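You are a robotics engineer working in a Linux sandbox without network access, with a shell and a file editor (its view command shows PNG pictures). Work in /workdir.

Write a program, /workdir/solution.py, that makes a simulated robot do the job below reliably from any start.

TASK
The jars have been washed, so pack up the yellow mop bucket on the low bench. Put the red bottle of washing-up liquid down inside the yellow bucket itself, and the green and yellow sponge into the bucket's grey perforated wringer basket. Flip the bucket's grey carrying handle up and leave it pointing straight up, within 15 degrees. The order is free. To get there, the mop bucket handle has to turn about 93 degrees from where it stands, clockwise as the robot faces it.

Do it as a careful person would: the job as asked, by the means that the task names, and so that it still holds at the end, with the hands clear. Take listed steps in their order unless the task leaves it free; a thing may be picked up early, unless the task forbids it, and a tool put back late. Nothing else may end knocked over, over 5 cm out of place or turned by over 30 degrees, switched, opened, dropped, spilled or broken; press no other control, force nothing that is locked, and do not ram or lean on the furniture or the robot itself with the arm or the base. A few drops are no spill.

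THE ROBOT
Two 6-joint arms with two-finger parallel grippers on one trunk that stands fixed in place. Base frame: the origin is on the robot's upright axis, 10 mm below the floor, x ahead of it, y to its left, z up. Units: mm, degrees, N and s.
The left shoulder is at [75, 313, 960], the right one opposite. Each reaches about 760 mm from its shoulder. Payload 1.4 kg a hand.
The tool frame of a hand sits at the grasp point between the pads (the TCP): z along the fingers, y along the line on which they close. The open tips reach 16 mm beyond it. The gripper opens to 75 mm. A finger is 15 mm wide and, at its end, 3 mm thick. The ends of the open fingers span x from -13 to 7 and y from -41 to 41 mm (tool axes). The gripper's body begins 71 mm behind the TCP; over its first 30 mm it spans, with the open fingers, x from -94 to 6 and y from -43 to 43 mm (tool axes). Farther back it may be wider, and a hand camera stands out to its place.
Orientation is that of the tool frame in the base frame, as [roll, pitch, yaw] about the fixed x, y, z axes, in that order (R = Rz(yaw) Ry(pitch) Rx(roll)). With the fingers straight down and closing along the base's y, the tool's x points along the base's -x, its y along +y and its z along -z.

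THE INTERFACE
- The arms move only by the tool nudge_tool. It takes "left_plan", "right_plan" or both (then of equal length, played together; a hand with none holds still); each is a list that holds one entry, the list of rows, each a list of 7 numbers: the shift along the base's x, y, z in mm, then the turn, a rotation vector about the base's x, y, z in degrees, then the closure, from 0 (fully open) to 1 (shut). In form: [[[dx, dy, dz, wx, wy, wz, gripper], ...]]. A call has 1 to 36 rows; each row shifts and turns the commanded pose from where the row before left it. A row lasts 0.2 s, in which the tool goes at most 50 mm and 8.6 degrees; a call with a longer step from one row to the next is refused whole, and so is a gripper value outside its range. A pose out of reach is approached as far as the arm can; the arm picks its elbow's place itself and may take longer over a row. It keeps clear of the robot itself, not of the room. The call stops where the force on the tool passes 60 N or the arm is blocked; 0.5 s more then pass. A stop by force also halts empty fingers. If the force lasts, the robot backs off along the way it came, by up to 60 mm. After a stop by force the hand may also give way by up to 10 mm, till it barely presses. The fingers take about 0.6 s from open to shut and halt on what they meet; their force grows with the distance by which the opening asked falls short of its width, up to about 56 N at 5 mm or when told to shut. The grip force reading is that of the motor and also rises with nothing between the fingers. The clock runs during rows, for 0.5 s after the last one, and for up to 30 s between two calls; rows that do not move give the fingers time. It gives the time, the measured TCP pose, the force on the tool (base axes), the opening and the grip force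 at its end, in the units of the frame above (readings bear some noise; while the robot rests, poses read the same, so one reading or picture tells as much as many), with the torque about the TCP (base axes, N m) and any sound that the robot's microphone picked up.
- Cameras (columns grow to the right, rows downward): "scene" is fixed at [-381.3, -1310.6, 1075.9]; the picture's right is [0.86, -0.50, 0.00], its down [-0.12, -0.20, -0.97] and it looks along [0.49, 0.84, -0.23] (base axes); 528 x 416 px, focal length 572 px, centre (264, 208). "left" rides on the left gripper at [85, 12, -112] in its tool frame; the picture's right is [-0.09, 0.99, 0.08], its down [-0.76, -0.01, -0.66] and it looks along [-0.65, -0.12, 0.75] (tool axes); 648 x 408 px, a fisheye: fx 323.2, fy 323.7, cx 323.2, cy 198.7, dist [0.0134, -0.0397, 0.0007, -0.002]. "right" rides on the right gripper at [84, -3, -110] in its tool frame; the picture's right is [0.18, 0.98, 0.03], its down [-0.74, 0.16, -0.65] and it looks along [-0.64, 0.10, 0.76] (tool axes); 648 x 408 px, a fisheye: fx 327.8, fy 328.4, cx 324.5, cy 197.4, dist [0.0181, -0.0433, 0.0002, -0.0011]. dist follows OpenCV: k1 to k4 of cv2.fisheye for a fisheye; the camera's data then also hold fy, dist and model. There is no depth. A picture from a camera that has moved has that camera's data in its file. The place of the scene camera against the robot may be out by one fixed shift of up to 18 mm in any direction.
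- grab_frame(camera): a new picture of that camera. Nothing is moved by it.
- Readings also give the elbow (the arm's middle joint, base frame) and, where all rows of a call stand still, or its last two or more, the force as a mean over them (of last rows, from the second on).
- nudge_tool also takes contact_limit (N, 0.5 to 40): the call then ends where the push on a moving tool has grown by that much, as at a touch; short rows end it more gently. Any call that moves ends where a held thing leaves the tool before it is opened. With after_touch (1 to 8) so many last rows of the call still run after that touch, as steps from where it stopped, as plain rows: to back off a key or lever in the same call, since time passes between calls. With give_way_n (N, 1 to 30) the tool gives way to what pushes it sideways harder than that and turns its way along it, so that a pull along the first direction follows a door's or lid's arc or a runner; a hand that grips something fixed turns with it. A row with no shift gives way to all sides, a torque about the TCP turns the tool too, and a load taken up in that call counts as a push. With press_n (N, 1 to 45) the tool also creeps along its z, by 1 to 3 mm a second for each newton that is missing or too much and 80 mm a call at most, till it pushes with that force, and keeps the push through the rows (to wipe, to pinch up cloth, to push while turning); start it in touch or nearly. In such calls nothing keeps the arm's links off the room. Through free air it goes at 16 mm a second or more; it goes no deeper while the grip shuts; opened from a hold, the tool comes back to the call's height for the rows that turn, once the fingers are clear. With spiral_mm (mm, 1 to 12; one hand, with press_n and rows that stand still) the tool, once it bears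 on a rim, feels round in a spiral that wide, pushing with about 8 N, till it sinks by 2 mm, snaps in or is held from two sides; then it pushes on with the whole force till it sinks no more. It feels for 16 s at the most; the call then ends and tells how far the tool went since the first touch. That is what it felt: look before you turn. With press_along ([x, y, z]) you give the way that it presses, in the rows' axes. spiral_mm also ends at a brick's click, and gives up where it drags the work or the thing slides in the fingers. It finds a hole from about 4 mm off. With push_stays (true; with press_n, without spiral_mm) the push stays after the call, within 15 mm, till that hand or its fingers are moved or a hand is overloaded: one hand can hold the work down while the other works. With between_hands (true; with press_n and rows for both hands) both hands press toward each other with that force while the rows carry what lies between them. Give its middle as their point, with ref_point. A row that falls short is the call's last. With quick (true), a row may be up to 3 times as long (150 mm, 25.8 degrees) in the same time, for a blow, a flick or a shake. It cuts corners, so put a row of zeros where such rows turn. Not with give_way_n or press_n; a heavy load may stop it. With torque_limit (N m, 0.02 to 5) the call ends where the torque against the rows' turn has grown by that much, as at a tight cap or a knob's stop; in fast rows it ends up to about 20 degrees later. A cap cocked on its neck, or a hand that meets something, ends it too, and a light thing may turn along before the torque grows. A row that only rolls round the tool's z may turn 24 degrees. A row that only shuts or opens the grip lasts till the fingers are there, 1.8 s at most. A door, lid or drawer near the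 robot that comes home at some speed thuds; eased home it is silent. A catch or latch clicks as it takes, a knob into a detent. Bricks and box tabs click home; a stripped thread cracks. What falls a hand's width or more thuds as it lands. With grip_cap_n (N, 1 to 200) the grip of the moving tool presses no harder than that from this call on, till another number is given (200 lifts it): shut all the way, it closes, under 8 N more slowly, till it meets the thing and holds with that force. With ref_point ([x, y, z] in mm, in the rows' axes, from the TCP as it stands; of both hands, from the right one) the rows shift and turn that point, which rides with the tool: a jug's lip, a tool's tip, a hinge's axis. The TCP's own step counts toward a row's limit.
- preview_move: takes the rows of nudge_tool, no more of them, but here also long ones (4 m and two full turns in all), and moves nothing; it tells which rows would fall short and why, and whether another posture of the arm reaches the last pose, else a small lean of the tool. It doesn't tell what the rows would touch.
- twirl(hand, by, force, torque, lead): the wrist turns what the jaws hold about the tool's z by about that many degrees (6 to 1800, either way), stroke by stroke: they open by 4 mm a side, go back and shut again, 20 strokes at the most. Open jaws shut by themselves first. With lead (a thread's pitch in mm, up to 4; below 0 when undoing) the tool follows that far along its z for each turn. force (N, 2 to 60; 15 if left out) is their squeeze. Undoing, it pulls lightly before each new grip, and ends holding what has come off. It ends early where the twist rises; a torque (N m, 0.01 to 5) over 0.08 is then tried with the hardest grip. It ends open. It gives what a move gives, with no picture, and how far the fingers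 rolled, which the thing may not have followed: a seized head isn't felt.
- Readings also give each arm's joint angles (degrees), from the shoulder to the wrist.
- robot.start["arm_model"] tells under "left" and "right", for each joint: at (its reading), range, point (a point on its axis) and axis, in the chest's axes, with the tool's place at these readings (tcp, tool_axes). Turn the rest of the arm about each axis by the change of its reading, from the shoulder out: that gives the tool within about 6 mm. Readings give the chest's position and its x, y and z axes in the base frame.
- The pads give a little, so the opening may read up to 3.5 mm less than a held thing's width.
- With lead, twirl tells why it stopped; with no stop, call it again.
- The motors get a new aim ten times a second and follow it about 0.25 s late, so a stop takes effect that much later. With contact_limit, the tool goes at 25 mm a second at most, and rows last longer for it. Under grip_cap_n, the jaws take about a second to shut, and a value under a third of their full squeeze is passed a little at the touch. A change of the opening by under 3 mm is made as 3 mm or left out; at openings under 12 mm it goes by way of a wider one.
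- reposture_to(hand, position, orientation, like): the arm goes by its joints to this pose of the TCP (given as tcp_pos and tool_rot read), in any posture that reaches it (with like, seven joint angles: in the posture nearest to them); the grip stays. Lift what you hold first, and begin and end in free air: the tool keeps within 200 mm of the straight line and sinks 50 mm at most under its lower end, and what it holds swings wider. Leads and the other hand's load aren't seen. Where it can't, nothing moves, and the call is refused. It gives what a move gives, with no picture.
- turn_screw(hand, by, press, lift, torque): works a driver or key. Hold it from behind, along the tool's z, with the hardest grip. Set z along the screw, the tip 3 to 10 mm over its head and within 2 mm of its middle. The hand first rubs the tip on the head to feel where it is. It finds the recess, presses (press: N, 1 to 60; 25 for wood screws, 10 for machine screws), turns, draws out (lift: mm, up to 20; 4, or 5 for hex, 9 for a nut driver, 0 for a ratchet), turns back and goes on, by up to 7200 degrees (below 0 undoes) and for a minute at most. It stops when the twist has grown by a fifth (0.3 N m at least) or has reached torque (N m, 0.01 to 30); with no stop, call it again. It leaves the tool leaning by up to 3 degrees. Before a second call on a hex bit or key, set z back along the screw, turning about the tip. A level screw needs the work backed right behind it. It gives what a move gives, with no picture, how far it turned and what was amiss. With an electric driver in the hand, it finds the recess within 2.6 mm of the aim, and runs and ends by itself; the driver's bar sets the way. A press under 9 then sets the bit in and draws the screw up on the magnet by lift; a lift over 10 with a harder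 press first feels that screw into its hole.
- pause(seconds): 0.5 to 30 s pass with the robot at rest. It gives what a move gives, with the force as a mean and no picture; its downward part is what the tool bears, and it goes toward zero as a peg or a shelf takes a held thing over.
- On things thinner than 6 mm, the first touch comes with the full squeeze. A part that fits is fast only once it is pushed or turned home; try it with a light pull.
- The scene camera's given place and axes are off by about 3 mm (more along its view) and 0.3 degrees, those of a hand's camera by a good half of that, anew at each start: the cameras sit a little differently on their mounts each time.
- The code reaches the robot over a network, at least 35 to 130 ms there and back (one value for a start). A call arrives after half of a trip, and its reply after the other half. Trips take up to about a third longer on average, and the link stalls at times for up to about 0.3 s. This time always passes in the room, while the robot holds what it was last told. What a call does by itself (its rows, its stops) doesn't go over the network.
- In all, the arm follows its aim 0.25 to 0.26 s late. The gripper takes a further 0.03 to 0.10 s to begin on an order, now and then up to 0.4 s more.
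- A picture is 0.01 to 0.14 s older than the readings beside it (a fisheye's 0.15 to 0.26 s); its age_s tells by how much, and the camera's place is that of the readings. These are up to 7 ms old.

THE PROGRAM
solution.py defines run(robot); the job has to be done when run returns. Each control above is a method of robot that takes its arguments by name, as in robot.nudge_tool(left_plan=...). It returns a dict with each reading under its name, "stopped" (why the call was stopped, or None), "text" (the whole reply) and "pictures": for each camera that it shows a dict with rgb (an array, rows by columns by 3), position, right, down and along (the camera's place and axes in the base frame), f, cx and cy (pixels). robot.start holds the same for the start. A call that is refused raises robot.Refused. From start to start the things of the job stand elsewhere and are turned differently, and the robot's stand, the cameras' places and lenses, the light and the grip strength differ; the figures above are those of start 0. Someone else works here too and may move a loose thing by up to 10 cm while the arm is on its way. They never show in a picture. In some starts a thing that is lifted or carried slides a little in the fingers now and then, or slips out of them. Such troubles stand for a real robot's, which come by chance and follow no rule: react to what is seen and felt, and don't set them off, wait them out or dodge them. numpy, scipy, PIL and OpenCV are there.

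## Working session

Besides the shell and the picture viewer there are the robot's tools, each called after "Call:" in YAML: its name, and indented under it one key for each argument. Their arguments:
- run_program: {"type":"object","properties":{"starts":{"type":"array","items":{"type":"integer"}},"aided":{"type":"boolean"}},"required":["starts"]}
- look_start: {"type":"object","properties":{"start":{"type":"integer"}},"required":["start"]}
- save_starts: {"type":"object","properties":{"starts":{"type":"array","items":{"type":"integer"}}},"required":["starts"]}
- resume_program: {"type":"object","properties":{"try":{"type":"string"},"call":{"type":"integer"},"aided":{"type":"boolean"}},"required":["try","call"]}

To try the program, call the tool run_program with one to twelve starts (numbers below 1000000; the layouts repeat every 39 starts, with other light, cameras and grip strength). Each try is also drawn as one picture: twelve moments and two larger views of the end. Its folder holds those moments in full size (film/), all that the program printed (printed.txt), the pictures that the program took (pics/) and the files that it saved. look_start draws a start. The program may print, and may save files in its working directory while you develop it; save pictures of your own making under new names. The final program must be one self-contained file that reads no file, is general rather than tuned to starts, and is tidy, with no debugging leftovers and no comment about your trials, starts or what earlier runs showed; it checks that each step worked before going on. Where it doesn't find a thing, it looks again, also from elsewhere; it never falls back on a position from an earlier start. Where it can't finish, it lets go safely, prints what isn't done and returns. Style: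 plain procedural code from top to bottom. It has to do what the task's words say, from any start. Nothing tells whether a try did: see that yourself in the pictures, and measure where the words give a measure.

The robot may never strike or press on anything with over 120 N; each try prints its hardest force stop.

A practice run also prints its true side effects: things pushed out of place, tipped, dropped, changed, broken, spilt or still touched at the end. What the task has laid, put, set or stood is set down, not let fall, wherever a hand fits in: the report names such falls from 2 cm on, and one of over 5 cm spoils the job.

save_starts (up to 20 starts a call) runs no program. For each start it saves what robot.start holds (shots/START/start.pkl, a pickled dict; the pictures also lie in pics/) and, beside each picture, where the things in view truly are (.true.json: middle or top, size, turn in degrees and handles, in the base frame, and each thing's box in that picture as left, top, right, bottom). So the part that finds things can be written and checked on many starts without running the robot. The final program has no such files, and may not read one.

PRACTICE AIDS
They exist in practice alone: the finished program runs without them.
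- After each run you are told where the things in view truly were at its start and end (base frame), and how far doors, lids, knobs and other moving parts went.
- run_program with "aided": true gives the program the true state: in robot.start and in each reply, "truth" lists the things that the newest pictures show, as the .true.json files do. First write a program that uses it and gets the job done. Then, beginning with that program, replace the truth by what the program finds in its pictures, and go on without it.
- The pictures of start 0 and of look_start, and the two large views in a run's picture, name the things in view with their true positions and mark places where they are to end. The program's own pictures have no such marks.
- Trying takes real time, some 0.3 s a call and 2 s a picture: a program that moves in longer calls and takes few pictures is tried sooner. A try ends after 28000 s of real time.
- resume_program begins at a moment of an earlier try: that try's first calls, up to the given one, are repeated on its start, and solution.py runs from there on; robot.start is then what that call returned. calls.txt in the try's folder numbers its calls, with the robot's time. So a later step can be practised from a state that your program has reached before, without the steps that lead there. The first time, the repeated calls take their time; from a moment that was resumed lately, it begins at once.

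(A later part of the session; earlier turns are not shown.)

```bash
cd /workdir && wc -l src/*.py && cat src/h_plan.py
```

```text
  141 src/a_head.py
  121 src/b_cam.py
  168 src/c_bucket.py
  108 src/e_room.py
  220 src/f_things.py
  201 src/g_move.py
  245 src/h_plan.py
  451 src/i_steps.py
 1655 total


# ---------------------------------------------------------------- choosing poses
# Each planner lets `optimise` judge many candidates p at once, by the reach and the room that they leave.

def bearing(hand, point):
    return atan2(point[..., 1] - ARM_BASE[hand][1], point[..., 0] - ARM_BASE[hand][0])


def span(hand, point):
    return np.hypot(*(point - ARM_BASE[hand])[:2])


def nearest_hand(point):
    return min(SIDE, key=lambda hand: span(hand, point))


def attitude(heading, lean, slope, roll):
    """A tool that points down, and is then rolled, leant sideways and sloped toward a heading."""
    return (turn(vec(0, 0, heading)) @ turn(vec(0, -slope, 0)) @ turn(vec(lean, 0, 0)) @ turn(vec(0, 0, -roll))
            @ np.diag([-1.0, 1, -1, 1]))


def rising(T, slant, heights):
    """Poses on a way up from T."""
    return shift(np.reshape(heights, (-1, 1, 1)) * vec(slant[:, 0], slant[:, 1], 1)) @ T


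def plan_view(w, hand, target, distance, roll=0):
    """Joint readings at which the hand's camera looks down on a point, as steeply as the arm allows."""
    def cost(q):
        T = true_pose(w['state'], hand, q)
        ray = target - (T @ w['mount'][hand])[:, :3, 3]
        hidden = sum(lack(gaps(w, target - (1 - share) * ray)[3], 200 * share) for share in (0.1, 0.2, 0.3))
        astray = np.linalg.norm(unit(ray) - T[:, :3, :3] @ [-sin(22), 0, cos(22)], axis=1)
        too_far = np.linalg.norm(ray, axis=1) - distance
        misses = np.array([30 * astray, too_far / 20, (q[:, 4] - 90) / 8, (q[:, 5] - roll) / 10])
        cramped = lack(room(w, hand, T, OPEN)[1].min((0, 2)), 50)
        return (misses ** 2).sum(0) + 100 * unit(ray)[:, 2] + hidden + 3 * cramped

    azimuth = np.clip(bearing(hand, target) * SIDE[hand], -35, 90) * SIDE[hand]
    return optimise(cost, [azimuth - 25, -10, 26, -60, 50, -100], [azimuth + 25, 110, 150, 82, 130, 100], 60, 48)[0]


def plan_wipe(w, hand, stroke):
    """The cost and the poses of a wipe in which one open fingertip comes down on the sponge, as near to its
    middle as it reaches, and takes it along by a stroke."""
    top = sponge_top(w)[0][:3, 3]
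    toward = unit((ARM_BASE[hand] - top) * [1, 1, 0])
    course = top + np.array([(-28, 0, 70), (-28, 0, 14), (0, 0, -7), (0, 1, -7), (0, 1, 70)]) @ [toward, stroke, UP]

    def judge(p):
        way = (shift(course[:, None] + p[:, 3:4] * toward) @ attitude(bearing(hand, top), *p.T[:3])
               @ shift(vec(-6, np.copysign(39, p[:, 4]), -15)))
        spare, arm = room(w, hand, way, OPEN)
        fault = lack(spare.min(0), 0.8) + lack(arm.min((0, 1, 3)), 20) / 4
        return 10 * fault + p[:, 3] + ((p[:, :3] / [40, 40, 100]) ** 2).sum(1), way

    p, cost = optimise(lambda p: judge(p)[0], [-50, -30, -115, 0, -1], [50, 70, 115, 55, 1])
    return cost, judge(p[None])[1][:, 0]


def plan_push(w, hand, spot, stroke, on_bucket=True):
    """The cost of a push with the shut fingertips, and the ways up from its beginning and its end."""
    heights = np.array([0, 20, 45, 70, 95, 125])[:, None, None]
    after = dict(w, state=w['state'] + np.r_[on_bucket * stroke, np.zeros(25)])

    def judge(p):
        run_up = ((heights > 0) * p[:, 3:4] + heights * p[:, 4:]) * unit(stroke)
        way = shift(spot + heights * UP - run_up) @ attitude(bearing(hand, spot), *p.T[:3]) @ shift([0, 0, -12])
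        spare, arm = room(w, hand, way, 0)
        end_spare, end = room(after, hand, shift(stroke) @ way, 0)
        arm = np.minimum(arm, end)
        arm[3, 0] = np.minimum(arm[3, 0], room(w, hand, shift(stroke / 2) @ way[0], 0)[1][3])
        least = np.minimum(arm[:2, 0, :, 16:].min((0, 2)), arm[:2, 1:].min((0, 1, 3)))
        fault = (lack(least, 10) + lack(np.r_[spare, end_spare].min(0), 1) + lack(arm[3].min((0, 2)), 25) / 3
                 + lack(arm[2, ..., 30:].min((0, 2)), 15) / 6)
        comfort = lack(least, 25) + 0.4 * lack(end[:2, 0, :, 30:].min((0, 2)), 50)
        return 6 * fault + comfort + ((p / [30, 30, 60, 30, 0.3]) ** 2).sum(1), way

    p, cost = optimise(lambda p: judge(p)[0], [-50, -30, -115, 0, -0.1], [50, 70, 115, 40, 0.5], 60, 54)
    way = judge(p[None])[1][:, 0]
    return cost, way, shift(stroke - 15 * unit(stroke)) @ way


def plan_drag(w, hand, stroke):
    """The cost and the pose of a pinch on the bucket's rim, as near as may be to the point that leads the stroke."""
    bucket = bucket_pose(w['state'])
    x, y, _ = stroke @ bucket[:3, :3]

    def judge(p):
        angle = atan2(y / RIM[1], x / RIM[0]) + p[:, 0]
        heading = atan2(sin(angle) / RIM[1], cos(angle) / RIM[0]) + np.copysign(90, p[:, 1])
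        T = bucket @ shift(ring(np.add(RIM, [-4, -4, 9]), angle)) @ attitude(heading, p[:, 2], p[:, 3], 0)
        spare, arm = room(w, hand, shift([[0 * UP], [70 * UP], [stroke], [stroke + 45 * UP]]) @ T, OPEN)
        least = np.minimum(arm[:, :2].min((0, 1, 3)), arm[3].min((0, 2)) - 12)
        return 5 * lack(least, 12) + 5 * lack(spare.min(0), 4) + ((p / [10, 9, 4, 20]) ** 2).sum(1), T

    p, cost = optimise(lambda p: judge(p)[0], [-85, -1, -12, -45], [85, 1, 12, 45], 40, 60)
    return cost, judge(p[None])[1][0]


def bottle_places(w, hand, held, p):
    """Ways out from the bottle standing in the bucket, their cost, and by how much they lack room."""
    middle = carry(bucket_pose(w['state']), vec(p[:, 0], p[:, 1], 119 + p[:, 3]))
    ahead = inv(held)[..., :3, 2] - inv(held)[..., :3, 0]
    heading = bearing(hand, middle) + p[:, 2] - atan2(ahead[..., 1], ahead[..., 0])
    way = rising(shift(middle) @ turn(vec(0, 0, heading)) @ inv(held), p[:, 4:], [0, 20, 45, 80, 130, 210, 295])
    spare, arm = room(w, hand, way, RELEASE['bottle'], skip='bottle')
    points, radii = thing_balls('bottle')
    bottle = gaps(w, carry(way @ held, points))[:2] - radii
    least = np.minimum(arm[:2].min((0, 1, 3)), bottle.min((0, 1, 3)) - 3)
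    fault = lack(least, 9) + lack(spare.min(0), 4) + lack(arm[3].min((0, 2)), 20)
    return way, lack(least, 25) + 5 * fault + 1.5 * p[:, 3] + 5 * (p[:, 4:] ** 2).sum(1), fault + 0.25 * p[:, 3]


def sponge_places(w, hand, held, p):
    """Ways out from the sponge with its low end on the basket's floor, their cost, and by how much they lack room.
    The fingers have to be about level with each other, or the sponge rides out again on the lower one."""
    floor = carry(bucket_pose(w['state']), vec([BASKET_X], 0, BASKET_FLOOR[2] + 3))
    T = attitude(bearing(hand, floor), p[:, 3], p[:, 4], p[:, 5])
    points, radii = thing_balls('sponge')
    turned = carry(T @ held, points)
    offset = p[:, :3] - np.c_[turned.mean(1)[:, :2], (turned[..., 2] - radii).min(1)]
    x, y, z = np.moveaxis(turned + offset[:, None], -1, 0)
    way = rising(shift(floor + offset) @ T, p[:, 6:], [0, 15, 42, 63, 85, 115, 165])
    spare, arm = room(w, hand, way, RELEASE['sponge'])
    inside = (BASKET_FLOOR[0] + 0.33 * z - np.hypot(x, y) - radii).min(1)
    entry = (gaps(w, carry(way[2:] @ held, points))[:2] - radii).min((0, 1, 3))
    least = np.minimum(arm[:2].min((0, 1, 3)), np.minimum(inside + 6, entry + 3))
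    tilt = np.degrees(np.arcsin(abs(T[:, 2, 1])))
    fault = lack(least, 9) + lack(spare.min(0), 2) + lack(arm[3].min((0, 2)), 20) + 0.3 * lack(20, tilt)
    drift, height = (vec(p[:, 6], p[:, 7], 1) * T[:, :3, 1]).sum(1), z.mean(1)
    comfort = 0.3 * lack(least, 16) + 2 * (p[:, 6:] ** 2).sum(1) + (tilt / 12) ** 2 + (drift / 0.12) ** 2
    fall = 0.6 * p[:, 2] + 0.5 * height + 2 * lack(28, height)
    return way, comfort + fall + 10 * fault, fault + 0.4 * lack(8, p[:, 2]) + 0.3 * lack(45, height)


def bottle_grasps(w, hand, p):
    """Pinches of the standing bottle's cap, and their cost."""
    cap = carry(w['bottle'], vec([0], 0, CAP))
    T = shift(cap) @ attitude(bearing(hand, cap) + p[:, 0], 0, p[:, 1], 0) @ shift([5, 0, -3])
    return T, (p[:, 0] / 60) ** 2


def sponge_top(w):
    """A level frame on top of the sponge with x along it, and half its length that way."""
    sponge, half = w['sponge'], np.array([45, 30, 15])
    along = int(abs(sponge[2, 0]) > 0.7)
    heading = atan2(sponge[1, along], sponge[0, along])
    return shift(sponge[:3, 3] + abs(sponge[2, :3]) @ half * UP) @ turn(heading * UP), half[along]


def sponge_grasps(w, hand, p):
    """Pinches across the sponge, from either end, and their cost: deep, square and central ones hold best."""
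    (end, along, depth, lean, skew, slope), (top, half) = p.T, sponge_top(w)
    T = (top @ turn(vec(0, 0, 180 * (end > 0))) @ shift(vec(along * (half - 17), 0, -depth)) @ turn(vec(lean, 0, 0))
         @ attitude(skew, 0, slope, 0))
    return T, 1.5 * lack(depth, 13) + (lean / 4) ** 2 + (skew / 3) ** 2 + 3 * along ** 2 + (slope / 30) ** 2


GRASPS = {'bottle': (bottle_grasps, [-110, -25], [110, 50]),
          'sponge': (sponge_grasps, [-1, -1, 11, -12, -10, -45], [1, 1, 17, 12, 10, 55])}
PLACES = {'bottle': (bottle_places, [-140, -75, -130, 0, -0.3, -0.3], [-75, 75, 130, 25, 0.3, 0.3]),
          'sponge': (sponge_places, [-45, -45, 0, -50, -20, -118, -0.6, -0.6], [45, 45, 45, 50, 75, 118, 0.6, 0.6])}


def plan_grasp(w, hand, name):
    """The grasp that best suits both picking a thing up and putting it in, and by how much each lacks room."""
    (grasps, low, high), (places, place_low, place_high) = GRASPS[name], PLACES[name]

    def judge(p):
        T, cost = grasps(w, hand, p[:, :len(low)])
        spare, arm = room(w, hand, np.array([T, T @ BACK, shift(70 * UP) @ T]), OPEN, skip=name)
        fault = (lack(spare.min(0), 2) + lack(arm[2].min((0, 2)), 3) + lack(arm[2, ..., 30:].min((0, 2)), 12)
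                 + lack(arm[:2].min((0, 1, 3)), 10) + lack(arm[3].min((0, 2)), 20))
        comfort = (0.1 * lack(arm[[0, 1, 3]].min((0, 1, 3)), 50) + 0.1 * lack(spare.min(0), 15)
                   + (0.5 + len(w['mishaps'])) * lack(arm[2, ..., 30:].min((0, 2)), 28))
        _, place_cost, place_fault = places(w, hand, inv(T) @ w[name], p[:, len(low):])
        return cost + 12 * fault + comfort + place_cost, T, fault, place_fault

    found = []
    for quarter in np.ndindex(2, 2):
        bounds = np.array([low + place_low, high + place_high])
        bounds[quarter, [0, 1]] = bounds[:, :2].mean(0)
        found.append(optimise(lambda p: judge(p)[0], *bounds, 7 * bounds.shape[1], 60))
    return [part[0] for part in judge(min(found, key=lambda entry: entry[1])[0][None])[1:]]


def plan_place(w, hand, name):
    """The way out, in the bucket's frame, from where the held thing is best put down, and its lack of room."""
    places, low, high = PLACES[name]
    p, _ = optimise(lambda p: places(w, hand, w['held'], p)[1], low, high, 80, 150)
    way, _, fault = places(w, hand, w['held'], p[None])
    return inv(bucket_pose(w['state'])) @ way[:, 0], fault[0]


def plan_hoist(w, hand):
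    """The cost and the poses of a way on which the lying bottle is hoisted by its cap, swivelling between the
    fingers till it hangs over the spot where its middle lay."""
    axis, progress = w['bottle'][:3, 2], np.linspace(0, 1, 7)[:, None]
    caps = (shift(w['bottle'][:3, 3] - 2 * UP) @ turn(atan2(axis[1], axis[0]) * UP)
            @ shift(vec((CAP - 2) * cos(90 * progress), 0, 220 * sin(90 * progress)))
            @ turn(vec(0, 90 - 70 * progress, 0)))

    def judge(p):
        way = caps @ attitude(p[:, 0] + progress * p[:, 1], 0, (1 - progress) * p[:, 2] + progress * p[:, 3], 0)
        spare, arm = room(w, hand, np.r_[way, way[:1] @ BACK], OPEN, skip='bottle')
        fault = lack(spare.min(0), 2) + lack(arm[2].min((0, 2)), 2) + lack(arm[[0, 1, 3]].min((0, 1, 3)), 12)
        return 10 * fault + ((p[:, 1:] / [30, 60, 15]) ** 2).sum(1), way

    p, cost = optimise(lambda p: judge(p)[0], [-60, -60, -95, -20], [240, 60, 95, 40])
    return cost, judge(p[None])[1][:, 0], caps[-1, 0] @ turn((90 + p[1]) * UP) @ shift(-CAP * UP)


def handle_stroke(w, hand, p, angles):
    """Poses in which the edge of the shut fingers bears on the handle at these angles; also how steeply that edge
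    meets it, and the way outward from the bow. p holds the spot on the bow, the tool's attitude and its change."""
    frames, face = bucket_pose(w['state']) @ handle_frame(angles), np.sign(w['handle'])
    spot = carry(frames, ring(np.add(HANDLE, [HANDLE_BAR[0], HANDLE_BAR[0], -face * HANDLE_BAR[1]]), p[:, 0] - 90))
    out = unit(vec(sin(p[:, 0]) / HANDLE[0], -cos(p[:, 0]) / HANDLE[1], 0)) @ np.swapaxes(frames[:, :3, :3], 1, 2)
    lift = face * frames[:, None, :3, 2]
    progress = np.clip(1 - abs(angles) / 75, 0, 1)[:, None, None]
    T = attitude(bearing(hand, spot), *np.moveaxis(p[:, 1:4] + progress * p[:, 4:], -1, 0))
    middles = carry(T, np.array([[7.0, 7, 0], [7, -7, 0], [-17, 5, 0], [-17, -5, 0]]))
    edges = middles - carry(T, np.array([[6.0, 3, 15], [6, -3, 15], [-8, 3, 16], [-8, -3, 16]]))
    normal = np.cross(np.cross(out, lift), edges.mean(2))
    first = (middles * normal[:, :, None]).sum(-1).argmax(-1)[..., None, None]
    middle, edge = (np.take_along_axis(points, first, 2)[:, :, 0] for points in (middles, edges))
    return shift(spot - middle) @ T, atan2((edge * lift).sum(-1), (edge * out).sum(-1)), out


def plan_handle(w, hand):
    """The cost and the p of the best stroke that wedges under the handle and swings it upright."""
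    angles = w['handle'] * np.array([1, 1, 0.8, 0.55, 0.3, 0])

    def cost(p):
        T, ramp, out = handle_stroke(w, hand, p, angles)
        T[0] = shift(30 * out[0]) @ T[0]
        spare, arm = room(w, hand, T, 0, angles[:, None])
        return (abs(ramp[0] - 10 - 0.62 * abs(angles[0])) + lack(30, abs(ramp[-1] - 10)) + 5 * lack(spare.min(0), 5)
                + 2 * lack(np.minimum(arm[0], arm[1] + 3)[..., 16:].min((0, 2)), 12)
                + 2 * lack(arm[2:].min((0, 1, 3)), 30) + ((p / [20, 300, 300, 80, 20, 20, 20]) ** 2).sum(1))

    return optimise(cost, [-62, -70, -30, -115, -50, -50, -50], [62, 70, 80, 115, 50, 50, 50])[::-1]
```

```bash
cd /workdir && cat src/i_steps.py
```

```text
# ---------------------------------------------------------------- the steps of the job

def inspect(robot, w, hand, target, distance):
    """Parks the other arm and looks down on a point with this one."""
    other = next(name for name in SIDE if name != hand)
    if not np.allclose(w[other]['goal'], PARK[other]):
        travel(robot, w, other, PARK[other])
    travel(robot, w, hand, plan_view(w, hand, target, distance))
    set_grip(robot, w, hand, OPEN)
    view = look(robot, w, hand)
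    if view['tracked'] is not None:
        w['touching'] = False
    return view


def inspect_bucket(robot, w, hand):
    inspect(robot, w, hand, w['state'][:3] + 200 * UP, 420)


def calibrate(robot, w, hand):
    """Views of the bucket with the wrist turned either way, which tell the joints' errors apart."""
    views = []
    for roll, distance in ((-80, 480), (80, 400)):
        travel(robot, w, hand, plan_view(w, hand, w['state'][:3] + 200 * UP, distance, roll))
        views.append(look(robot, w, hand))
    return views


def survey(robot, w, views):
    """Looks over the bench with each hand, for the jar, the loose things and how the handle stands."""
    close_views = []
    for hand, name in (('left', 'bottle'), ('right', 'sponge')):
        views.append(inspect(robot, w, hand, beside_bucket(w, 280 * SIDE[hand]), 680))
        w['jar'] = spot_jar(w, views)
        close_views += calibrate(robot, w, hand)
        w[name] = spot_thing(w, views[-1], name)
    angle, clarity = spot_handle(w, close_views)
    if abs(angle) < 70 and clarity > 5:
        w['handle'] = angle
    return True


def bucket_stays(robot, w, hand):
    before = bucket_pose(w['state'])
    for camera in (hand, 'scene'):
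        look(robot, w, camera)
    return np.linalg.norm(carry(bucket_pose(w['state']) - before, vec([-120, 120], 0, 0)), axis=1).max() < 15


def check_bucket(robot, w, hand):
    if not bucket_stays(robot, w, hand):
        raise RuntimeError('the bucket has moved')


def find_bucket(robot, w, views):
    """Finds the bucket in the views, or else in new ones from high up on either side."""
    for azimuth in (-35, 0, -60, 30):
        if search_bucket(w, views):
            return True
        for hand, side in SIDE.items():
            follow(robot, w, hand, [np.array([azimuth * side, 0, 85, 75, 90, 0])], 150)
        views[:] = [grab(robot, w, camera) for camera in ('scene', *SIDE)]
    return search_bucket(w, views)


def beside_bucket(w, left, ahead=0):
    away = unit(w['state'][:3] * [1, 1, 0])
    return w['state'][:3] + left * np.cross(UP, away) + ahead * away


def find_thing(robot, w, name):
    """Looks for a thing on the bench, where it last was and then all round the bucket. Gives the hand to take it."""
    side = 1 if name == 'bottle' else -1
    for left, ahead in ((None, None), (280, 0), (0, -200), (-280, 0), (200, 220), (-200, 220), (420, -150)):
        if left is not None:
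            spot = beside_bucket(w, side * left, ahead)
            seen = spot_thing(w, inspect(robot, w, nearest_hand(spot), spot, 660), name)
            seen = spot_thing(w, look(robot, w, 'scene'), name) if seen is None else seen
        else:
            seen = w[name]
        for _ in range(3):
            if seen is None:
                break
            w[name], spot = seen, seen[:3, 3] + (name == 'bottle') * 60 * UP
            hand = nearest_hand(spot)
            seen = spot_thing(w, inspect(robot, w, hand, spot, 290), name)
            if seen is not None and np.linalg.norm((seen - w[name])[:3, 3]) < 40:
                w[name] = seen
                return hand
    raise RuntimeError(f'the {name} is not to be seen on the bench')


def haul(robot, w, hand, T, stroke):
    """Moves the tool from a pose by a stroke against a load, making up for the arm's give."""
    slide(robot, w, hand, shift(stroke) @ T, 35)
    slide(robot, w, hand, shift(stroke + np.clip(-lag(w, hand) @ unit(stroke), 0, 45) * unit(stroke)) @ T, 35)


def push(robot, w, hand, spot, stroke, on_bucket=True):
    """Sets the shut fingertips down at a spot beside a thing, moves them by a stroke and lifts them."""
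    cost, way_in, way_out = plan_push(w, hand, spot, stroke, on_bucket)
    if cost > 75:
        raise RuntimeError('there is no room for a push')
    set_grip(robot, w, hand, 0)
    travel(robot, w, hand, reachable(w, hand, way_in[-1]))
    check_bucket(robot, w, hand)
    w['touching'] = True
    for stage in (5, 3, 1):
        move_in(robot, w, hand, way_in[stage])
    slide(robot, w, hand, way_in[0], 35)
    haul(robot, w, hand, way_in[0], stroke)
    follow(robot, w, hand, reachable(w, hand, way_out), 50)


def draw_sponge_near(robot, w, hand, fault):
    """Wipes a far-off sponge toward the arm, the way that leaves the most room to take it. Tells if it did."""
    if span(hand, w['sponge'][:3, 3]) < 440:
        return False
    options = []
    for aside in (0, -35, 35):
        heading = bearing(hand, w['sponge'][:3, 3]) + aside
        stroke = -55 * vec(cos(heading), sin(heading), 0)
        cost, way = plan_wipe(w, hand, stroke)
        faults = plan_grasp(dict(w, sponge=shift(stroke) @ w['sponge']), hand, 'sponge')[1:]
        options.append((sum(faults) + abs(aside) / 70 + lack(75, cost), way))
    least, (above, near, *wipe) = min(options, key=lambda entry: entry[0])
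    if least > fault - 1:
        return False
    travel(robot, w, hand, reachable(w, hand, above))
    move_in(robot, w, hand, near)
    for T in wipe:
        slide(robot, w, hand, T, 35)
    return True


def drag(robot, w, hand, stroke):
    """Pinches the bucket's rim and draws it along, raised a little on that side so that it does not tip."""
    cost, T = plan_drag(w, hand, stroke)
    if cost > 90:
        raise RuntimeError('there is no room to move the bucket')
    travel(robot, w, hand, reachable(w, hand, shift(70 * UP) @ T))
    check_bucket(robot, w, hand)
    w['touching'] = True
    for height in (40, 0):
        move_in(robot, w, hand, shift(height * UP) @ T)
    try:
        set_grip(robot, w, hand, 0)
        slide(robot, w, hand, shift(8 * UP) @ T, 35, 3.5)
        haul(robot, w, hand, shift(8 * UP) @ T, stroke)
        relax(robot, w, hand)
        slide(robot, w, hand, shift(-8 * UP) @ tool_pose(w, hand), 35, 0.0)
    finally:
        relax(robot, w, hand, 0.0)
        set_grip(robot, w, hand, OPEN)
    slide(robot, w, hand, shift(45 * UP) @ tool_pose(w, hand))


def slide_bucket(robot, w, stroke):
    """Drags the bucket by its rim or pushes it low on its wall, whichever there is more room for."""
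    bucket = bucket_pose(w['state'])
    way, push_stroke = unit(stroke) @ bucket[:3, :3], stroke + 15 * unit(stroke)
    spot = carry(bucket, [120 * UP - way / np.hypot(way[0] / 168, way[1] / 124) - 18 * way])[0]
    drags = [(plan_drag(w, hand, stroke)[0] + 40 * ('bottle' in w['carrier']), hand, True) for hand in SIDE]
    pushes = [(plan_push(w, hand, spot, push_stroke)[0] + 5, hand, False) for hand in SIDE]
    _, hand, by_rim = min(drags + pushes)
    inspect_bucket(robot, w, hand)
    if np.linalg.norm(w['state'][:3] - bucket[:3, 3]) > 20:
        raise RuntimeError('the bucket has moved')
    if by_rim:
        drag(robot, w, hand, stroke)
    else:
        push(robot, w, hand, spot + w['state'][:3] - bucket[:3, 3], push_stroke)
    w['state'][:3] += stroke
    w['cov'][:4, :4] += np.diag([12.0, 12, 0, 5]) ** 2
    look(robot, w, 'scene')
    inspect_bucket(robot, w, hand)


def draw_bucket_near(robot, w, hand, name, fault):
    """Draws the bucket lengthwise toward the arm, if that makes the room which the arm lacks. Tells if it did."""
    lengthwise, best = bucket_pose(w['state'])[:3, 0], (min(fault - 1.5, 9), 0)
    way = np.sign((ARM_BASE[hand] - w['state'][:3]) @ lengthwise) * lengthwise
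    for distance in np.unique(np.minimum([30, 50, 70, 90, 115], MOST_DRAWN - (w['state'][:3] - w['home']) @ way)):
        if 12 < distance < 30 * best[0]:
            nearer = dict(w, state=w['state'] + np.r_[distance * way, np.zeros(25)])
            best = min(best, (sum(plan_grasp(nearer, hand, name)[1:]) + distance / 30, distance))
    if best[1]:
        slide_bucket(robot, w, best[1] * way)
    return best[1] > 0


def push_bucket_back(robot, w):
    """Pushes the bucket back if it has been drawn or nudged from its place. Tells if it is there."""
    if np.linalg.norm(w['home'] - w['state'][:3]) > 25:
        slide_bucket(robot, w, (w['home'] - w['state'][:3]) * [1, 1, 0])
    return np.linalg.norm(w['home'] - w['state'][:3]) <= 30


def take_hold(robot, w, hand, name, grasp):
    """Slides the open fingers round a thing and grips it."""
    slide(robot, w, hand, grasp, 60)
    if settle(robot, w, hand):
        set_grip(robot, w, hand, 0 if name == 'bottle' else 22 + 29 * abs(w[name][2, 2]))
    if not holds(w, hand):
        set_grip(robot, w, hand, OPEN)
        slide(robot, w, hand, grasp @ BACK)
        raise RuntimeError(f'the fingers did not get round the {name}')


def pick_up(robot, w, hand, name, grasp):
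    """Takes a last look from close by, grips the thing, lifts it a little and weighs it. A thing that seems far
    off its place is first looked for anew; if it still does, the error is the arm's own."""
    travel(robot, w, hand, reachable(w, hand, grasp @ BACK))
    for _ in range(2):
        moved = refit_thing(w, look(robot, w, hand), name)
        if moved is None or np.linalg.norm(moved) > (48 if w['mishaps'] else 28):
            raise RuntimeError(f'the {name} is no longer where it was')
        grasp, w[name] = shift(moved) @ np.array([grasp, w[name]])
        slide(robot, w, hand, grasp @ BACK, 60)
        settle(robot, w, hand)
    take_hold(robot, w, hand, name, grasp)
    w['held'], w['holding'] = inv(tool_pose(w, hand)) @ w[name], (hand, name)
    slide(robot, w, hand, shift(40 * UP) @ grasp, 70, 8.0 * (name == 'bottle'))
    settle(robot, w, hand)
    if check_hold(w) > 10:
        raise RuntimeError(f'the {name} has slid down in the fingers')


def spin_bottle(robot, w, hand):
    """Turns the lying bottle about its middle by a push on its foot, the way that brings its cap within reach."""
    middle, axis, options = w['bottle'][:3, 3], w['bottle'][:3, 2], []
    for way in (1, -1):
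        turned = shift(middle) @ turn(50 * way * UP) @ shift(-middle) @ w['bottle']
        stroke = 105 * way * np.cross(axis, UP)
        spot = middle - 85 * axis - 0.6 * stroke
        cramped = plan_push(dict(w, bottle=None), hand, spot, stroke, on_bucket=False)[0] > 75
        options.append(((cramped, plan_hoist(dict(w, bottle=turned), hand)[0]), spot, stroke, turned))
    _, spot, stroke, turned = min(options, key=lambda entry: entry[0])
    w['bottle'] = None
    push(robot, w, hand, spot, stroke, on_bucket=False)
    w['bottle'] = turned


def stand_up(robot, w, hand):
    """Hoists the fallen bottle by its cap, looks how it hangs, and stands it where its middle lay."""
    cost, way, hanging = plan_hoist(w, hand)
    if cost > 60:
        spin_bottle(robot, w, hand)
        return
    travel(robot, w, hand, reachable(w, hand, way[0] @ BACK))
    take_hold(robot, w, hand, 'bottle', way[0])
    w['held'], w['holding'] = inv(way[-1]) @ hanging, (hand, 'bottle')
    w['bottle'] = shift(w['bottle'][:3, 3] + 87 * UP) @ turn(atan2(hanging[1, 0], hanging[0, 0]) * UP)
    follow(robot, w, hand, reachable(w, hand, way[1:]), 50, 6.0)
    settle(robot, w, hand)
    check_hold(w)
    w['held'] = spot_swivel(w, look(robot, w, hand))
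    put_back(robot, w, hand, 'bottle')


def set_down(robot, w, hand, name, T):
    """Lowers the held thing onto what is under T, lets that take its weight, and opens the fingers."""
    slide(robot, w, hand, shift(-4 * UP) @ T, 35)
    for _ in range(1 + (name == 'bottle')):
        relax(robot, w, hand, 0.0)
    w['holding'], w[name] = None, tool_pose(w, hand) @ w['held']
    set_grip(robot, w, hand, RELEASE[name])


def put_back(robot, w, hand, name):
    T = w[name] @ inv(w['held'])
    if np.linalg.norm((T - tool_pose(w, hand))[:3, 3]) > 50:
        travel(robot, w, hand, reachable(w, hand, shift(40 * UP) @ T))
    set_down(robot, w, hand, name, T)
    set_grip(robot, w, hand, OPEN)
    slide(robot, w, hand, T @ BACK)


def leave_in(robot, w, hand, name, way):
    """Sets the held thing down and draws the fingers out along a way. A sponge that comes along, wedged between
    them, is squared by a new grip and set down again."""
    for go in range(3):
        set_down(robot, w, hand, name, shift(4 * go * UP) @ way[0])
        w[name] = None
        relax(robot, w, hand)
        out, views = shift((way - way[0])[:, :3, 3]) @ tool_pose(w, hand), []
        for T in out[1:3]:
            slide(robot, w, hand, T, 60)
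            views.append(look(robot, w, hand))
        if name == 'bottle' or go == 2 or not sponge_comes_along(*views):
            break
        slide(robot, w, hand, way[1], 60)
        set_grip(robot, w, hand, 51)
    follow(robot, w, hand, reachable(w, hand, way[3:6]), 70)


def put_in(robot, w, hand, name):
    """Carries the held thing over the bucket, lowers it in stages with a check after each, and lets go."""
    for _ in range(3):
        way, fault = plan_place(w, hand, name)
        if fault > 13:
            raise RuntimeError(f'the place for the {name} is out of reach')
        travel(robot, w, hand, reachable(w, hand, bucket_pose(w['state']) @ way[-1]))
        if bucket_stays(robot, w, hand):
            break
    settle(robot, w, hand)
    w['touching'] = True
    for stage in (5, 3, 1):
        way = shift(check_hold(w) * UP) @ way
        move_in(robot, w, hand, bucket_pose(w['state']) @ way[stage])
        check_bucket(robot, w, hand)
    leave_in(robot, w, hand, name, bucket_pose(w['state']) @ way)


def rise(robot, w, hand):
    """Lifts a hand that is over the bucket straight out of it, with what it holds."""
    T = tool_pose(w, hand)
    x, y, z = (inv(bucket_pose(w['state'])) @ T)[:3, 3]
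    clear = {None: 335, 'sponge': 385, 'bottle': 505}[w['holding'] and w['holding'][1]]
    if ellipse_gap(x, y, *RIM[:2]) < 0 and z < clear:
        slide(robot, w, hand, shift((clear - z) * UP) @ T, 70)


def is_packed(robot, w, name):
    """Looks in its place for a thing that was carried, from above and then past the basket from either side."""
    if name not in w['carrier']:
        return False
    for aside, distance in ((0, 420), (-200, 520), (200, 520)):
        spot = carry(bucket_pose(w['state']), vec([BASKET_X if name == 'sponge' else -105], aside, 185))[0]
        hand = nearest_hand(spot) if aside else w['carrier'][name]
        if shows_packed(w, inspect(robot, w, hand, spot, distance), name):
            return True
    del w['carrier'][name]
    return False


def pack(robot, w, name):
    """One go at getting a thing to its place, or at bringing it or the bucket within reach. Tells if it is in."""
    if is_packed(robot, w, name):
        return True
    hand = find_thing(robot, w, name)
    if name == 'bottle' and tilt_of(w[name][:3, 2]) > 45:
        w['touching'] = True
        stand_up(robot, w, hand)
        inspect_bucket(robot, w, hand)
        return False
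    grasp, pick_fault, place_fault = plan_grasp(w, hand, name)
    fault = pick_fault + place_fault
    if name == 'sponge' and fault > 1 and draw_sponge_near(robot, w, hand, fault):
        return False
    if pick_fault > 10:
        raise RuntimeError(f'the {name} is out of reach')
    if place_fault > 2 and draw_bucket_near(robot, w, hand, name, fault):
        return False
    if place_fault > 11:
        raise RuntimeError(f'the place for the {name} is out of reach')
    pick_up(robot, w, hand, name, grasp)
    w['carrier'][name] = hand
    put_in(robot, w, hand, name)
    return is_packed(robot, w, name)


def swing_handle(robot, w):
    """One stroke of the shut fingers that wedges under the handle and swings it upright. Gives the hand used."""
    (_, p), hand = min(((plan_handle(w, hand), hand) for hand in SIDE), key=lambda entry: entry[0][0])

    def touching(angles, off):
        T, _, out = handle_stroke(w, hand, p[None], np.array(angles, float))
        return shift(off * out[:, 0]) @ T[:, 0]

    face = np.sign(w['handle'])
    start = np.clip(w['handle'] + 10 * face, -HANDLE_DOWN, HANDLE_DOWN)
    inspect(robot, w, hand, w['state'][:3] + 250 * UP, 400)
    set_grip(robot, w, hand, 0)
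    travel(robot, w, hand, reachable(w, hand, shift(40 * UP) @ touching([start], 35)[0]))
    check_bucket(robot, w, hand)
    w['touching'] = True
    move_in(robot, w, hand, touching([start], 25)[0])
    follow(robot, w, hand, reachable(w, hand, touching(np.linspace(start, 0, 16), -8)), 35)
    follow(robot, w, hand, reachable(w, hand, np.r_[touching([10 * face], -8), touching([15 * face], 45)]), 60)
    w['handle'] = 0.0
    return hand


def raise_handle(robot, w):
    """Swings the handle up, and tells if it is then seen to stand upright."""
    hand = swing_handle(robot, w) if abs(w['handle']) > 7 else nearest_hand(w['state'][:3])
    views = [inspect(robot, w, hand, w['state'][:3] + 330 * UP, 420), look(robot, w, 'scene')]
    w['handle'] = spot_handle(w, views)[0]
    return abs(w['handle']) <= 7


def free_hands(robot, w):
    """After a mishap: lifts the hands out of the bucket, and puts what is still held back where it came from."""
    if w['holding']:
        with suppress(RuntimeError):
            check_hold(w)
    look(robot, w, 'scene')
    for hand in SIDE:
        with suppress(RuntimeError):  # the trunk can be in the way, and then travel() finds a way round it
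            rise(robot, w, hand)
    if w['holding']:
        put_back(robot, w, *w['holding'])


def park(robot, w):
    for hand in SIDE:
        travel(robot, w, hand, PARK[hand])
    return True


def attempt(robot, w, step, *arguments):
    """Repeats a step till it tells that it is done, unless the same kind of thing keeps going wrong."""
    w['mishaps'] = []
    for _ in range(14):
        try:
            free_hands(robot, w)
            if step(robot, w, *arguments):
                return True
        except (RuntimeError, robot.Refused) as mishap:
            print(f'Mishap: {mishap}')
            w['mishaps'].append(''.join(filter(str.isalpha, str(mishap))))
            if w['mishaps'].count(w['mishaps'][-1]) == 5:
                break
    return False


def run(robot):
    w = {'read': dict(robot.start), 'mount': {}, 'state': np.r_[500, 0, 385, np.zeros(25)], 'cov': first_covariance(),
         'handle': HANDLE_DOWN, 'jar': None, 'bottle': None, 'sponge': None, 'held': pose(), 'holding': None,
         'carrier': {}, 'home': np.zeros(3), 'touching': False, 'left': {'grip': 0.0}, 'right': {'grip': 0.0}}
    views = [make_view(w, camera, picture) for camera, picture in robot.start['pictures'].items()]
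    for hand in SIDE:
        reset_arm(robot, w, hand)
    if not find_bucket(robot, w, views):
        print('Nothing is done: the mop bucket is not to be seen.')
        return
    attempt(robot, w, survey, views)
    w['home'] = w['state'][:3].copy()
    basket_is_far = bucket_pose(w['state'])[:2, 0] @ unit(w['state'][:2]) > 0.2
    done = {}
    for name in ('sponge', 'bottle') if basket_is_far else ('bottle', 'sponge'):
        done[f'putting the {name} in'] = attempt(robot, w, pack, name)
        attempt(robot, w, push_bucket_back)
    done['raising the handle'] = attempt(robot, w, raise_handle)
    done['pushing the bucket back to its place'] = attempt(robot, w, push_bucket_back)
    done['taking the hands away'] = attempt(robot, w, park)
    undone = [step for step in done if not done[step]]
    print(f'Not done: {", ".join(undone)}.' if undone else 'Done: the bucket is packed and its handle is up.')
```

```bash
cd /workdir && cat src/g_move.py; cat lib.py; cat t94.py; cat mk.sh
```

```text
# ---------------------------------------------------------------- moving an arm
# A step that goes wrong raises RuntimeError; attempt() then frees the hand, looks again and has another go.

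def grab(robot, w, camera):
    return make_view(w, camera, robot.grab_frame(camera=camera)['pictures'][camera])


def look(robot, w, camera):
    """A new picture. It also updates the filter, and finds the bucket again if that has been moved. Unless a hand
    may have done that, the bucket now belongs where it is."""
    view, before = grab(robot, w, camera), w['state'][:3].copy()
    view['tracked'] = track_bucket(w, view)
    if view['tracked'] is False:
        others = [grab(robot, w, name) for name in (SIDE if camera == 'scene' else ['scene'])]
        plainly_gone = camera == 'scene' and view['share'] < 0.3
        if plainly_gone or not any(track_bucket(w, other) for other in others):
            search_bucket(w, [view, *others])
    moved = w['state'][:3] - before
    if np.linalg.norm(moved) > 25 and not w['touching']:
        w['home'] = w['home'] + moved
    return view


def within_limits(q):
    return np.clip(q + FLEX * np.clip(JOINT_MIN[2] - q[..., 2:3], 0, JOINT_MIN[2] - ELBOW_BEND), JOINT_MIN, JOINT_MAX)


def sag(w, hand, q):
    """The degrees by which the joints give for each newton that the held thing weighs."""
    heights = (arm_shape(hand, q[..., None, :] + 0.1 * np.eye(7, 6))[0] @ w['held'])[..., 2, 3] / 1000
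    return np.degrees((heights[..., 6:] - heights[..., :6]) / np.radians(0.1) / STIFFNESS)


def reset_arm(robot, w, hand):
    """Orders an arm to where it is, with its elbow bent the right way, so that its commanded pose is known.
    `goal` is what the joints are meant to read; `lead` and `trim` are added to it against friction."""
    q = np.clip(joints_now(w, hand), JOINT_MIN + 3, JOINT_MAX - 0.5)
    aim, like = arm_shape(hand, q)[0], list(w['read'][hand + '_joint angles'])
    like[1], like[3], like[4] = q[1:4].tolist()
    angles = Rotation.from_matrix(aim[:3, :3]).as_euler('xyz', degrees=True).tolist()
    w[hand].update(aim=read_pose(w, hand), goal=q, lead=np.zeros(6), trim=np.zeros(6), weight=0)
    with suppress(robot.Refused):
        w['read'].update(robot.reposture_to(hand=hand, position=aim[:3, 3].tolist(), orientation=angles, like=like))
        w[hand]['aim'] = aim


def send(robot, w, hand, aims):
    """Plays commanded poses as rows."""
    arm, read = w[hand], w['read']
    aims = np.array([arm['aim'], *aims])
    rows = np.c_[np.diff(aims[:, :3, 3], axis=0), turn_between(aims[:-1], aims[1:]), [arm['grip']] * (len(aims) - 1)]
    for i in range(0, len(rows), 36):
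        read.update(robot.nudge_tool(**{hand + '_plan': [rows[i:i + 36].tolist()]}))
        arm['aim'] = aims[min(i + 36, len(rows))]
        if read['stopped'] or 'out of reach' in read['text']:
            why = read['stopped'] or 'a pose is out of reach'
            reset_arm(robot, w, hand)
            raise RuntimeError(why)


def follow(robot, w, hand, goals, speed, weight=None):
    """Takes the joints through these readings, easing in and out, with orders that allow for friction and load."""
    arm = w[hand]
    if w['read'][hand + '_joint angles'][3] < ELBOW_BEND + 2:
        reset_arm(robot, w, hand)
    orders = [arm_joints(hand, arm['aim'])]
    fine = np.vstack([np.linspace(a, b, 13)[1:] for a, b in zip([arm['goal'], *goals], goals)])
    for q, load in zip(fine, np.linspace(arm['weight'], arm['weight'] if weight is None else weight, len(fine))):
        step = q - arm['goal']
        arm.update(lead=np.clip(arm['lead'] + 2 * step, -FRICTION, FRICTION), goal=q, weight=load,
                   trim=arm['trim'] * np.exp(-abs(step).max() / 4))
        orders.append(q + arm['lead'] + arm['trim'] - (load * sag(w, hand, q) if load else 0))
    orders = within_limits(np.array(orders))
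    poses = arm_shape(hand, orders)[0]
    steps = np.max([np.linalg.norm(np.diff(poses[:, :3, 3], axis=0), axis=1), 5 * abs(np.diff(orders, axis=0)).max(1),
                    5 * np.linalg.norm(turn_between(poses[:-1], poses[1:]), axis=1)], axis=0)
    way = np.r_[0, np.cumsum(steps + 1e-6)]
    eased = way[-1] * (1 - cos(np.linspace(0, 180, int(8 * way[-1] / speed) + 3)[1:])) / 2
    send(robot, w, hand, arm_shape(hand, np.column_stack([np.interp(eased, way, joint) for joint in orders.T]))[0])


def reachable(w, hand, T):
    """The joint readings for a pose, or as near to it as the arm reaches."""
    return within_limits(joints_for(w, hand, T)[0])


def slide(robot, w, hand, T, speed=90, weight=None):
    """Moves the tool straight to a pose."""
    start, s = true_pose(w['state'], hand, w[hand]['goal']), np.linspace(0, 1, 9)[1:, None]
    line = pose((turn(s * turn_between(start, T)) @ start)[:, :3, :3], start[:3, 3] + s * (T - start)[:3, 3])
    follow(robot, w, hand, reachable(w, hand, line), speed, weight)


def lag(w, hand):
    """How far the tool is from where it was sent."""
    return (read_pose(w, hand) - arm_shape(hand, w[hand]['goal'])[0])[:3, 3]


def settle(robot, w, hand):
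    """Trims the orders till the tool is where it was sent, and tells if it got there. A heavy thing in the hand
    is first weighed, by how the joints give."""
    arm = w[hand]
    for go in range(3 + bool(arm['weight'])):
        miss, weight = joints_now(w, hand) - arm['goal'], arm['weight']
        if not 2.5 < np.linalg.norm(lag(w, hand)) < 45:
            break
        if weight and go == 0:
            give = sag(w, hand, arm['goal']) / FRICTION
            weight = np.clip(weight + miss / FRICTION @ give / (give @ give), 1, 15)
        else:
            stretched = arm['goal'][2] < JOINT_MIN[2] + 8
            arm['trim'] = np.clip(arm['trim'] - miss + stretched * miss[2] * FLEX, -2.5, 2.5)
        follow(robot, w, hand, [arm['goal']], 60, weight)
    return np.linalg.norm(lag(w, hand)) < 12


def relax(robot, w, hand, weight=None):
    """Orders the arm to where it is, so that it no longer presses on anything."""
    w[hand]['trim'] = np.zeros(6)
    follow(robot, w, hand, [joints_now(w, hand)], 60, weight)


def move_in(robot, w, hand, T):
    """Slides to a pose with little room round it, and makes sure that the hand gets there."""
    slide(robot, w, hand, T)
    if not settle(robot, w, hand):
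        relax(robot, w, hand)
        raise RuntimeError('the hand is caught on something')


def set_grip(robot, w, hand, width):
    """Orders an opening. A soft thing that gives way can be reported as lost, so the readings have to tell."""
    if w[hand]['grip'] != 1 - width / OPEN:
        w[hand]['grip'] = 1 - width / OPEN
        with suppress(RuntimeError):
            send(robot, w, hand, [w[hand]['aim']])


def holds(w, hand):
    return w['read'][hand + '_width'] > 8 and w['read'][hand + '_grasp_force'] > 0.8


def check_hold(w):
    """Makes sure that the thing is still held, and gives how far it has newly slid down in the fingers: a narrow
    opening tells that they are left with the bottle's nozzle."""
    hand, name = w['holding']
    if not holds(w, hand):
        w['holding'] = None
        raise RuntimeError(f'the {name} has slipped out')
    by_nozzle = name == 'bottle' and w['read'][hand + '_width'] < 22
    slid = by_nozzle * (NOZZLE - inv(w['held'])[2, 3])
    w['held'] = w['held'] @ shift(-slid * UP)
    return slid


def travel(robot, w, hand, goal):
    """Takes the joints to a goal through free air, by a detour if something is in the way. The bottle goes slowly
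    and upright, or it would swivel and work its way out of the fingers."""
    start, width = w[hand]['goal'], w['read'][hand + '_width']
    carried = w['holding'][1] if w['holding'] and w['holding'][0] == hand else None

    def least_gap(T):
        least = room(w, hand, T, width, skip=carried)[1].min(-1)
        if carried:
            points, radii = thing_balls(carried)
            least = np.minimum(least, (gaps(w, carry(T @ w['held'], points), skip=carried) - radii).min(-1))
        return least

    def path(via):
        corners = start, via[:, :6], via[:, 6:], goal
        q = np.concatenate([np.linspace(a, b, 9)[1:] for a, b in zip(corners, corners[1:])])
        if carried == 'bottle':
            T = true_pose(w['state'], hand, q[:-1])
            axis = (T @ w['held'])[..., :3, 2]
            righted = turn(unit(np.cross(axis, UP)) * tilt_of(axis)[..., None]) @ T
            q[:-1] = reachable(w, hand, pose(righted[..., :3, :3], T[..., :3, 3]))
        return q

    def judge(via):
        q = path(via)
        T = true_pose(w['state'], hand, q)
        from_ends = np.linalg.norm((T[:, :, None] - ends)[..., :3, 3], axis=-1)
        least, wanted = least_gap(T), (end_gaps[:, None, None] - 3 + 0.25 * from_ends).min(-1)
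        near, tight = (lack(least, np.minimum(wanted, margin)) for margin in (45, 18))
        near[0] += (carried == 'bottle') * lack(5, tilt_of((T @ w['held'])[..., :3, 2]))
        strides = np.diff(q, axis=0, prepend=np.broadcast_to(start, q[:1].shape)) * [1, 1, 0.8, 0.5, 0.4, 0.25]
        return (near + tight * (5 + tight)).sum((0, 1)) + np.sqrt((strides ** 2).sum((0, 2))), near.max(), tight.max()

    ends = true_pose(w['state'], hand, np.array([start, goal]))
    end_gaps, direct = least_gap(ends), np.linspace(start, goal, 4)[1:3]
    via = direct.reshape(1, 12)
    for leeway, rounds, want in (([25, 55, 45, 45, 25, 30], 60, 1), ([55, 60, 60, 60, 30, 60], 150, 2)):
        if judge(via)[want] > 2:
            bounds = np.clip(direct + np.outer([-1, 1], leeway)[:, None], JOINT_MIN + 5, JOINT_MAX - 5)
            detour = optimise(lambda p: judge(p)[0], *bounds.reshape(2, 12), rounds, 48)[0][None]
            via = min(via, detour, key=lambda p: judge(p)[0])
    if judge(via)[2] > 10:
        raise RuntimeError('the arm has no free way')
    follow(robot, w, hand, path(via)[:, 0], {None: 200, 'sponge': 140, 'bottle': 85}[carried])
import pickle,glob,sys,time,os
from common import *
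from mont import mont
SRC=''.join(open(f).read() for f in sorted(glob.glob('src/*.py')))
exec(SRC)
from vis0 import truepose
np.set_printoptions(precision=2,suppress=True,linewidth=220)
def replay(run,upto=99):
    L=pickle.load(open(run+'/log.pkl','rb'))[:upto]
    w=dict(read=L[0]['read'],mount={},state=np.r_[500,0,385,np.zeros(25)],cov=first_covariance(),handle=93.)
    V=[make_view(w,l['cam'],l['pic']) for l in L[:3]];search_bucket(w,V)
    for l in L[3:]:
        w['read']=l['read'];V.append(make_view(w,l['cam'],l['pic']));track_bucket(w,V[-1])
    return w,V,L
def gam(im):return (255*(im/255.)**0.7).astype(np.uint8)
_LOG={}
def getlog(run):
    if run not in _LOG: _LOG.clear(); _LOG[run]=pickle.load(open(f'runs/{run}/log.pkl','rb'))
    return _LOG[run]
def wv(l):
    w=dict(l['w'],read=l['read']); return w,make_view(w,l['cam'],l['pic'])
def tpose(l,n):
    t=l['truth'][{'bottle':'washing-up liquid'}.get(n,n)]
    if n=='bottle': return shift(t['centre'])@turn(t['yaw']*UP),t['tilt']
    c=np.array(t['corners'])[:,:2];d=max([c[1]-c[0],c[2]-c[1]],key=np.linalg.norm)
    return shift(t['centre'])@turn(atan2(d[1],d[0])*UP),t['top_z']-t['centre'][2]
def crop(w,v,n,T,size=320,text='',img=None):
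    C=inv(camera_pose(w['state'],v))@T
    P=[project(v,carry(C,p)) for _,p in thing_solids(n)]
    A=np.vstack(P);s=size*.7/np.ptp(A,axis=0).max();o=size/2-s*(A.max(0)+A.min(0))/2
    im=cv2.warpAffine(gam(v['rgb']) if img is None else img,np.c_[s*np.eye(2),o],(size,size))
    for p in P: cv2.polylines(im,[cv2.convexHull(np.round(16*(s*p+o)).astype(np.int32))],True,(0,255,255),1,16,4)
    cv2.putText(im,text,(4,size-6),0,.45,(255,0,255),1);return im
from lib import *
import re
np.set_printoptions(precision=0);out=[];E=[]
N=lambda s:np.array([float(x) for x in re.findall(r'-?\d+\.?\d*',s)])
for f in sorted(glob.glob('runs/*/calls.pkl')):
    if f<'runs/030': continue
    C=pickle.load(open(f,'rb'));J=[t['centre'] for _,_,r in C for t in r.get('truth') or [] if t['name']=='jar lid']
    j=[l for l in open(f.replace('calls.pkl','full.txt')) if '] jar' in l]
    if not J or not j: continue
    J=np.array(J[0]);best={};e=N(j[-1].split('jar')[1])[:2]-J[:2] if 'None [' not in j[-1] else np.array([999,999]);E.append(e)
    for k,(n,kw,r) in enumerate(C):
        if 'right_tcp_pos' not in r: continue
        w=dict(read=r);p,rad=arm_balls('right',joints_now(w,'right'),75);p=p+r['right_tcp_pos'];h=p[:,2]-(J[2]-416)
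        g=box_gap(np.hypot(*(p-J)[:,:2].T)-np.interp(h,*JAR),h-JAR[0][-1])-rad;L='leant' in r['text'];i=g.argmin()
        best[L]=min(best.get(L,(999,)),(round(g.min()),k,int(i-len(g)),round(h[i]),joints_now(w,'right').round().tolist()))
    out.append((min(best.values()),True in best,f[5:-10],e))
for o in sorted(out,key=lambda o:o[0][0])[:12]: print(*o)
E=np.array(E);print(len(E),(E[:,0]==999).sum(),np.percentile(E[E[:,0]<999],[0,5,50,95,100],axis=0).T)
cat src/*.py $1 dev.py > solution.py
```

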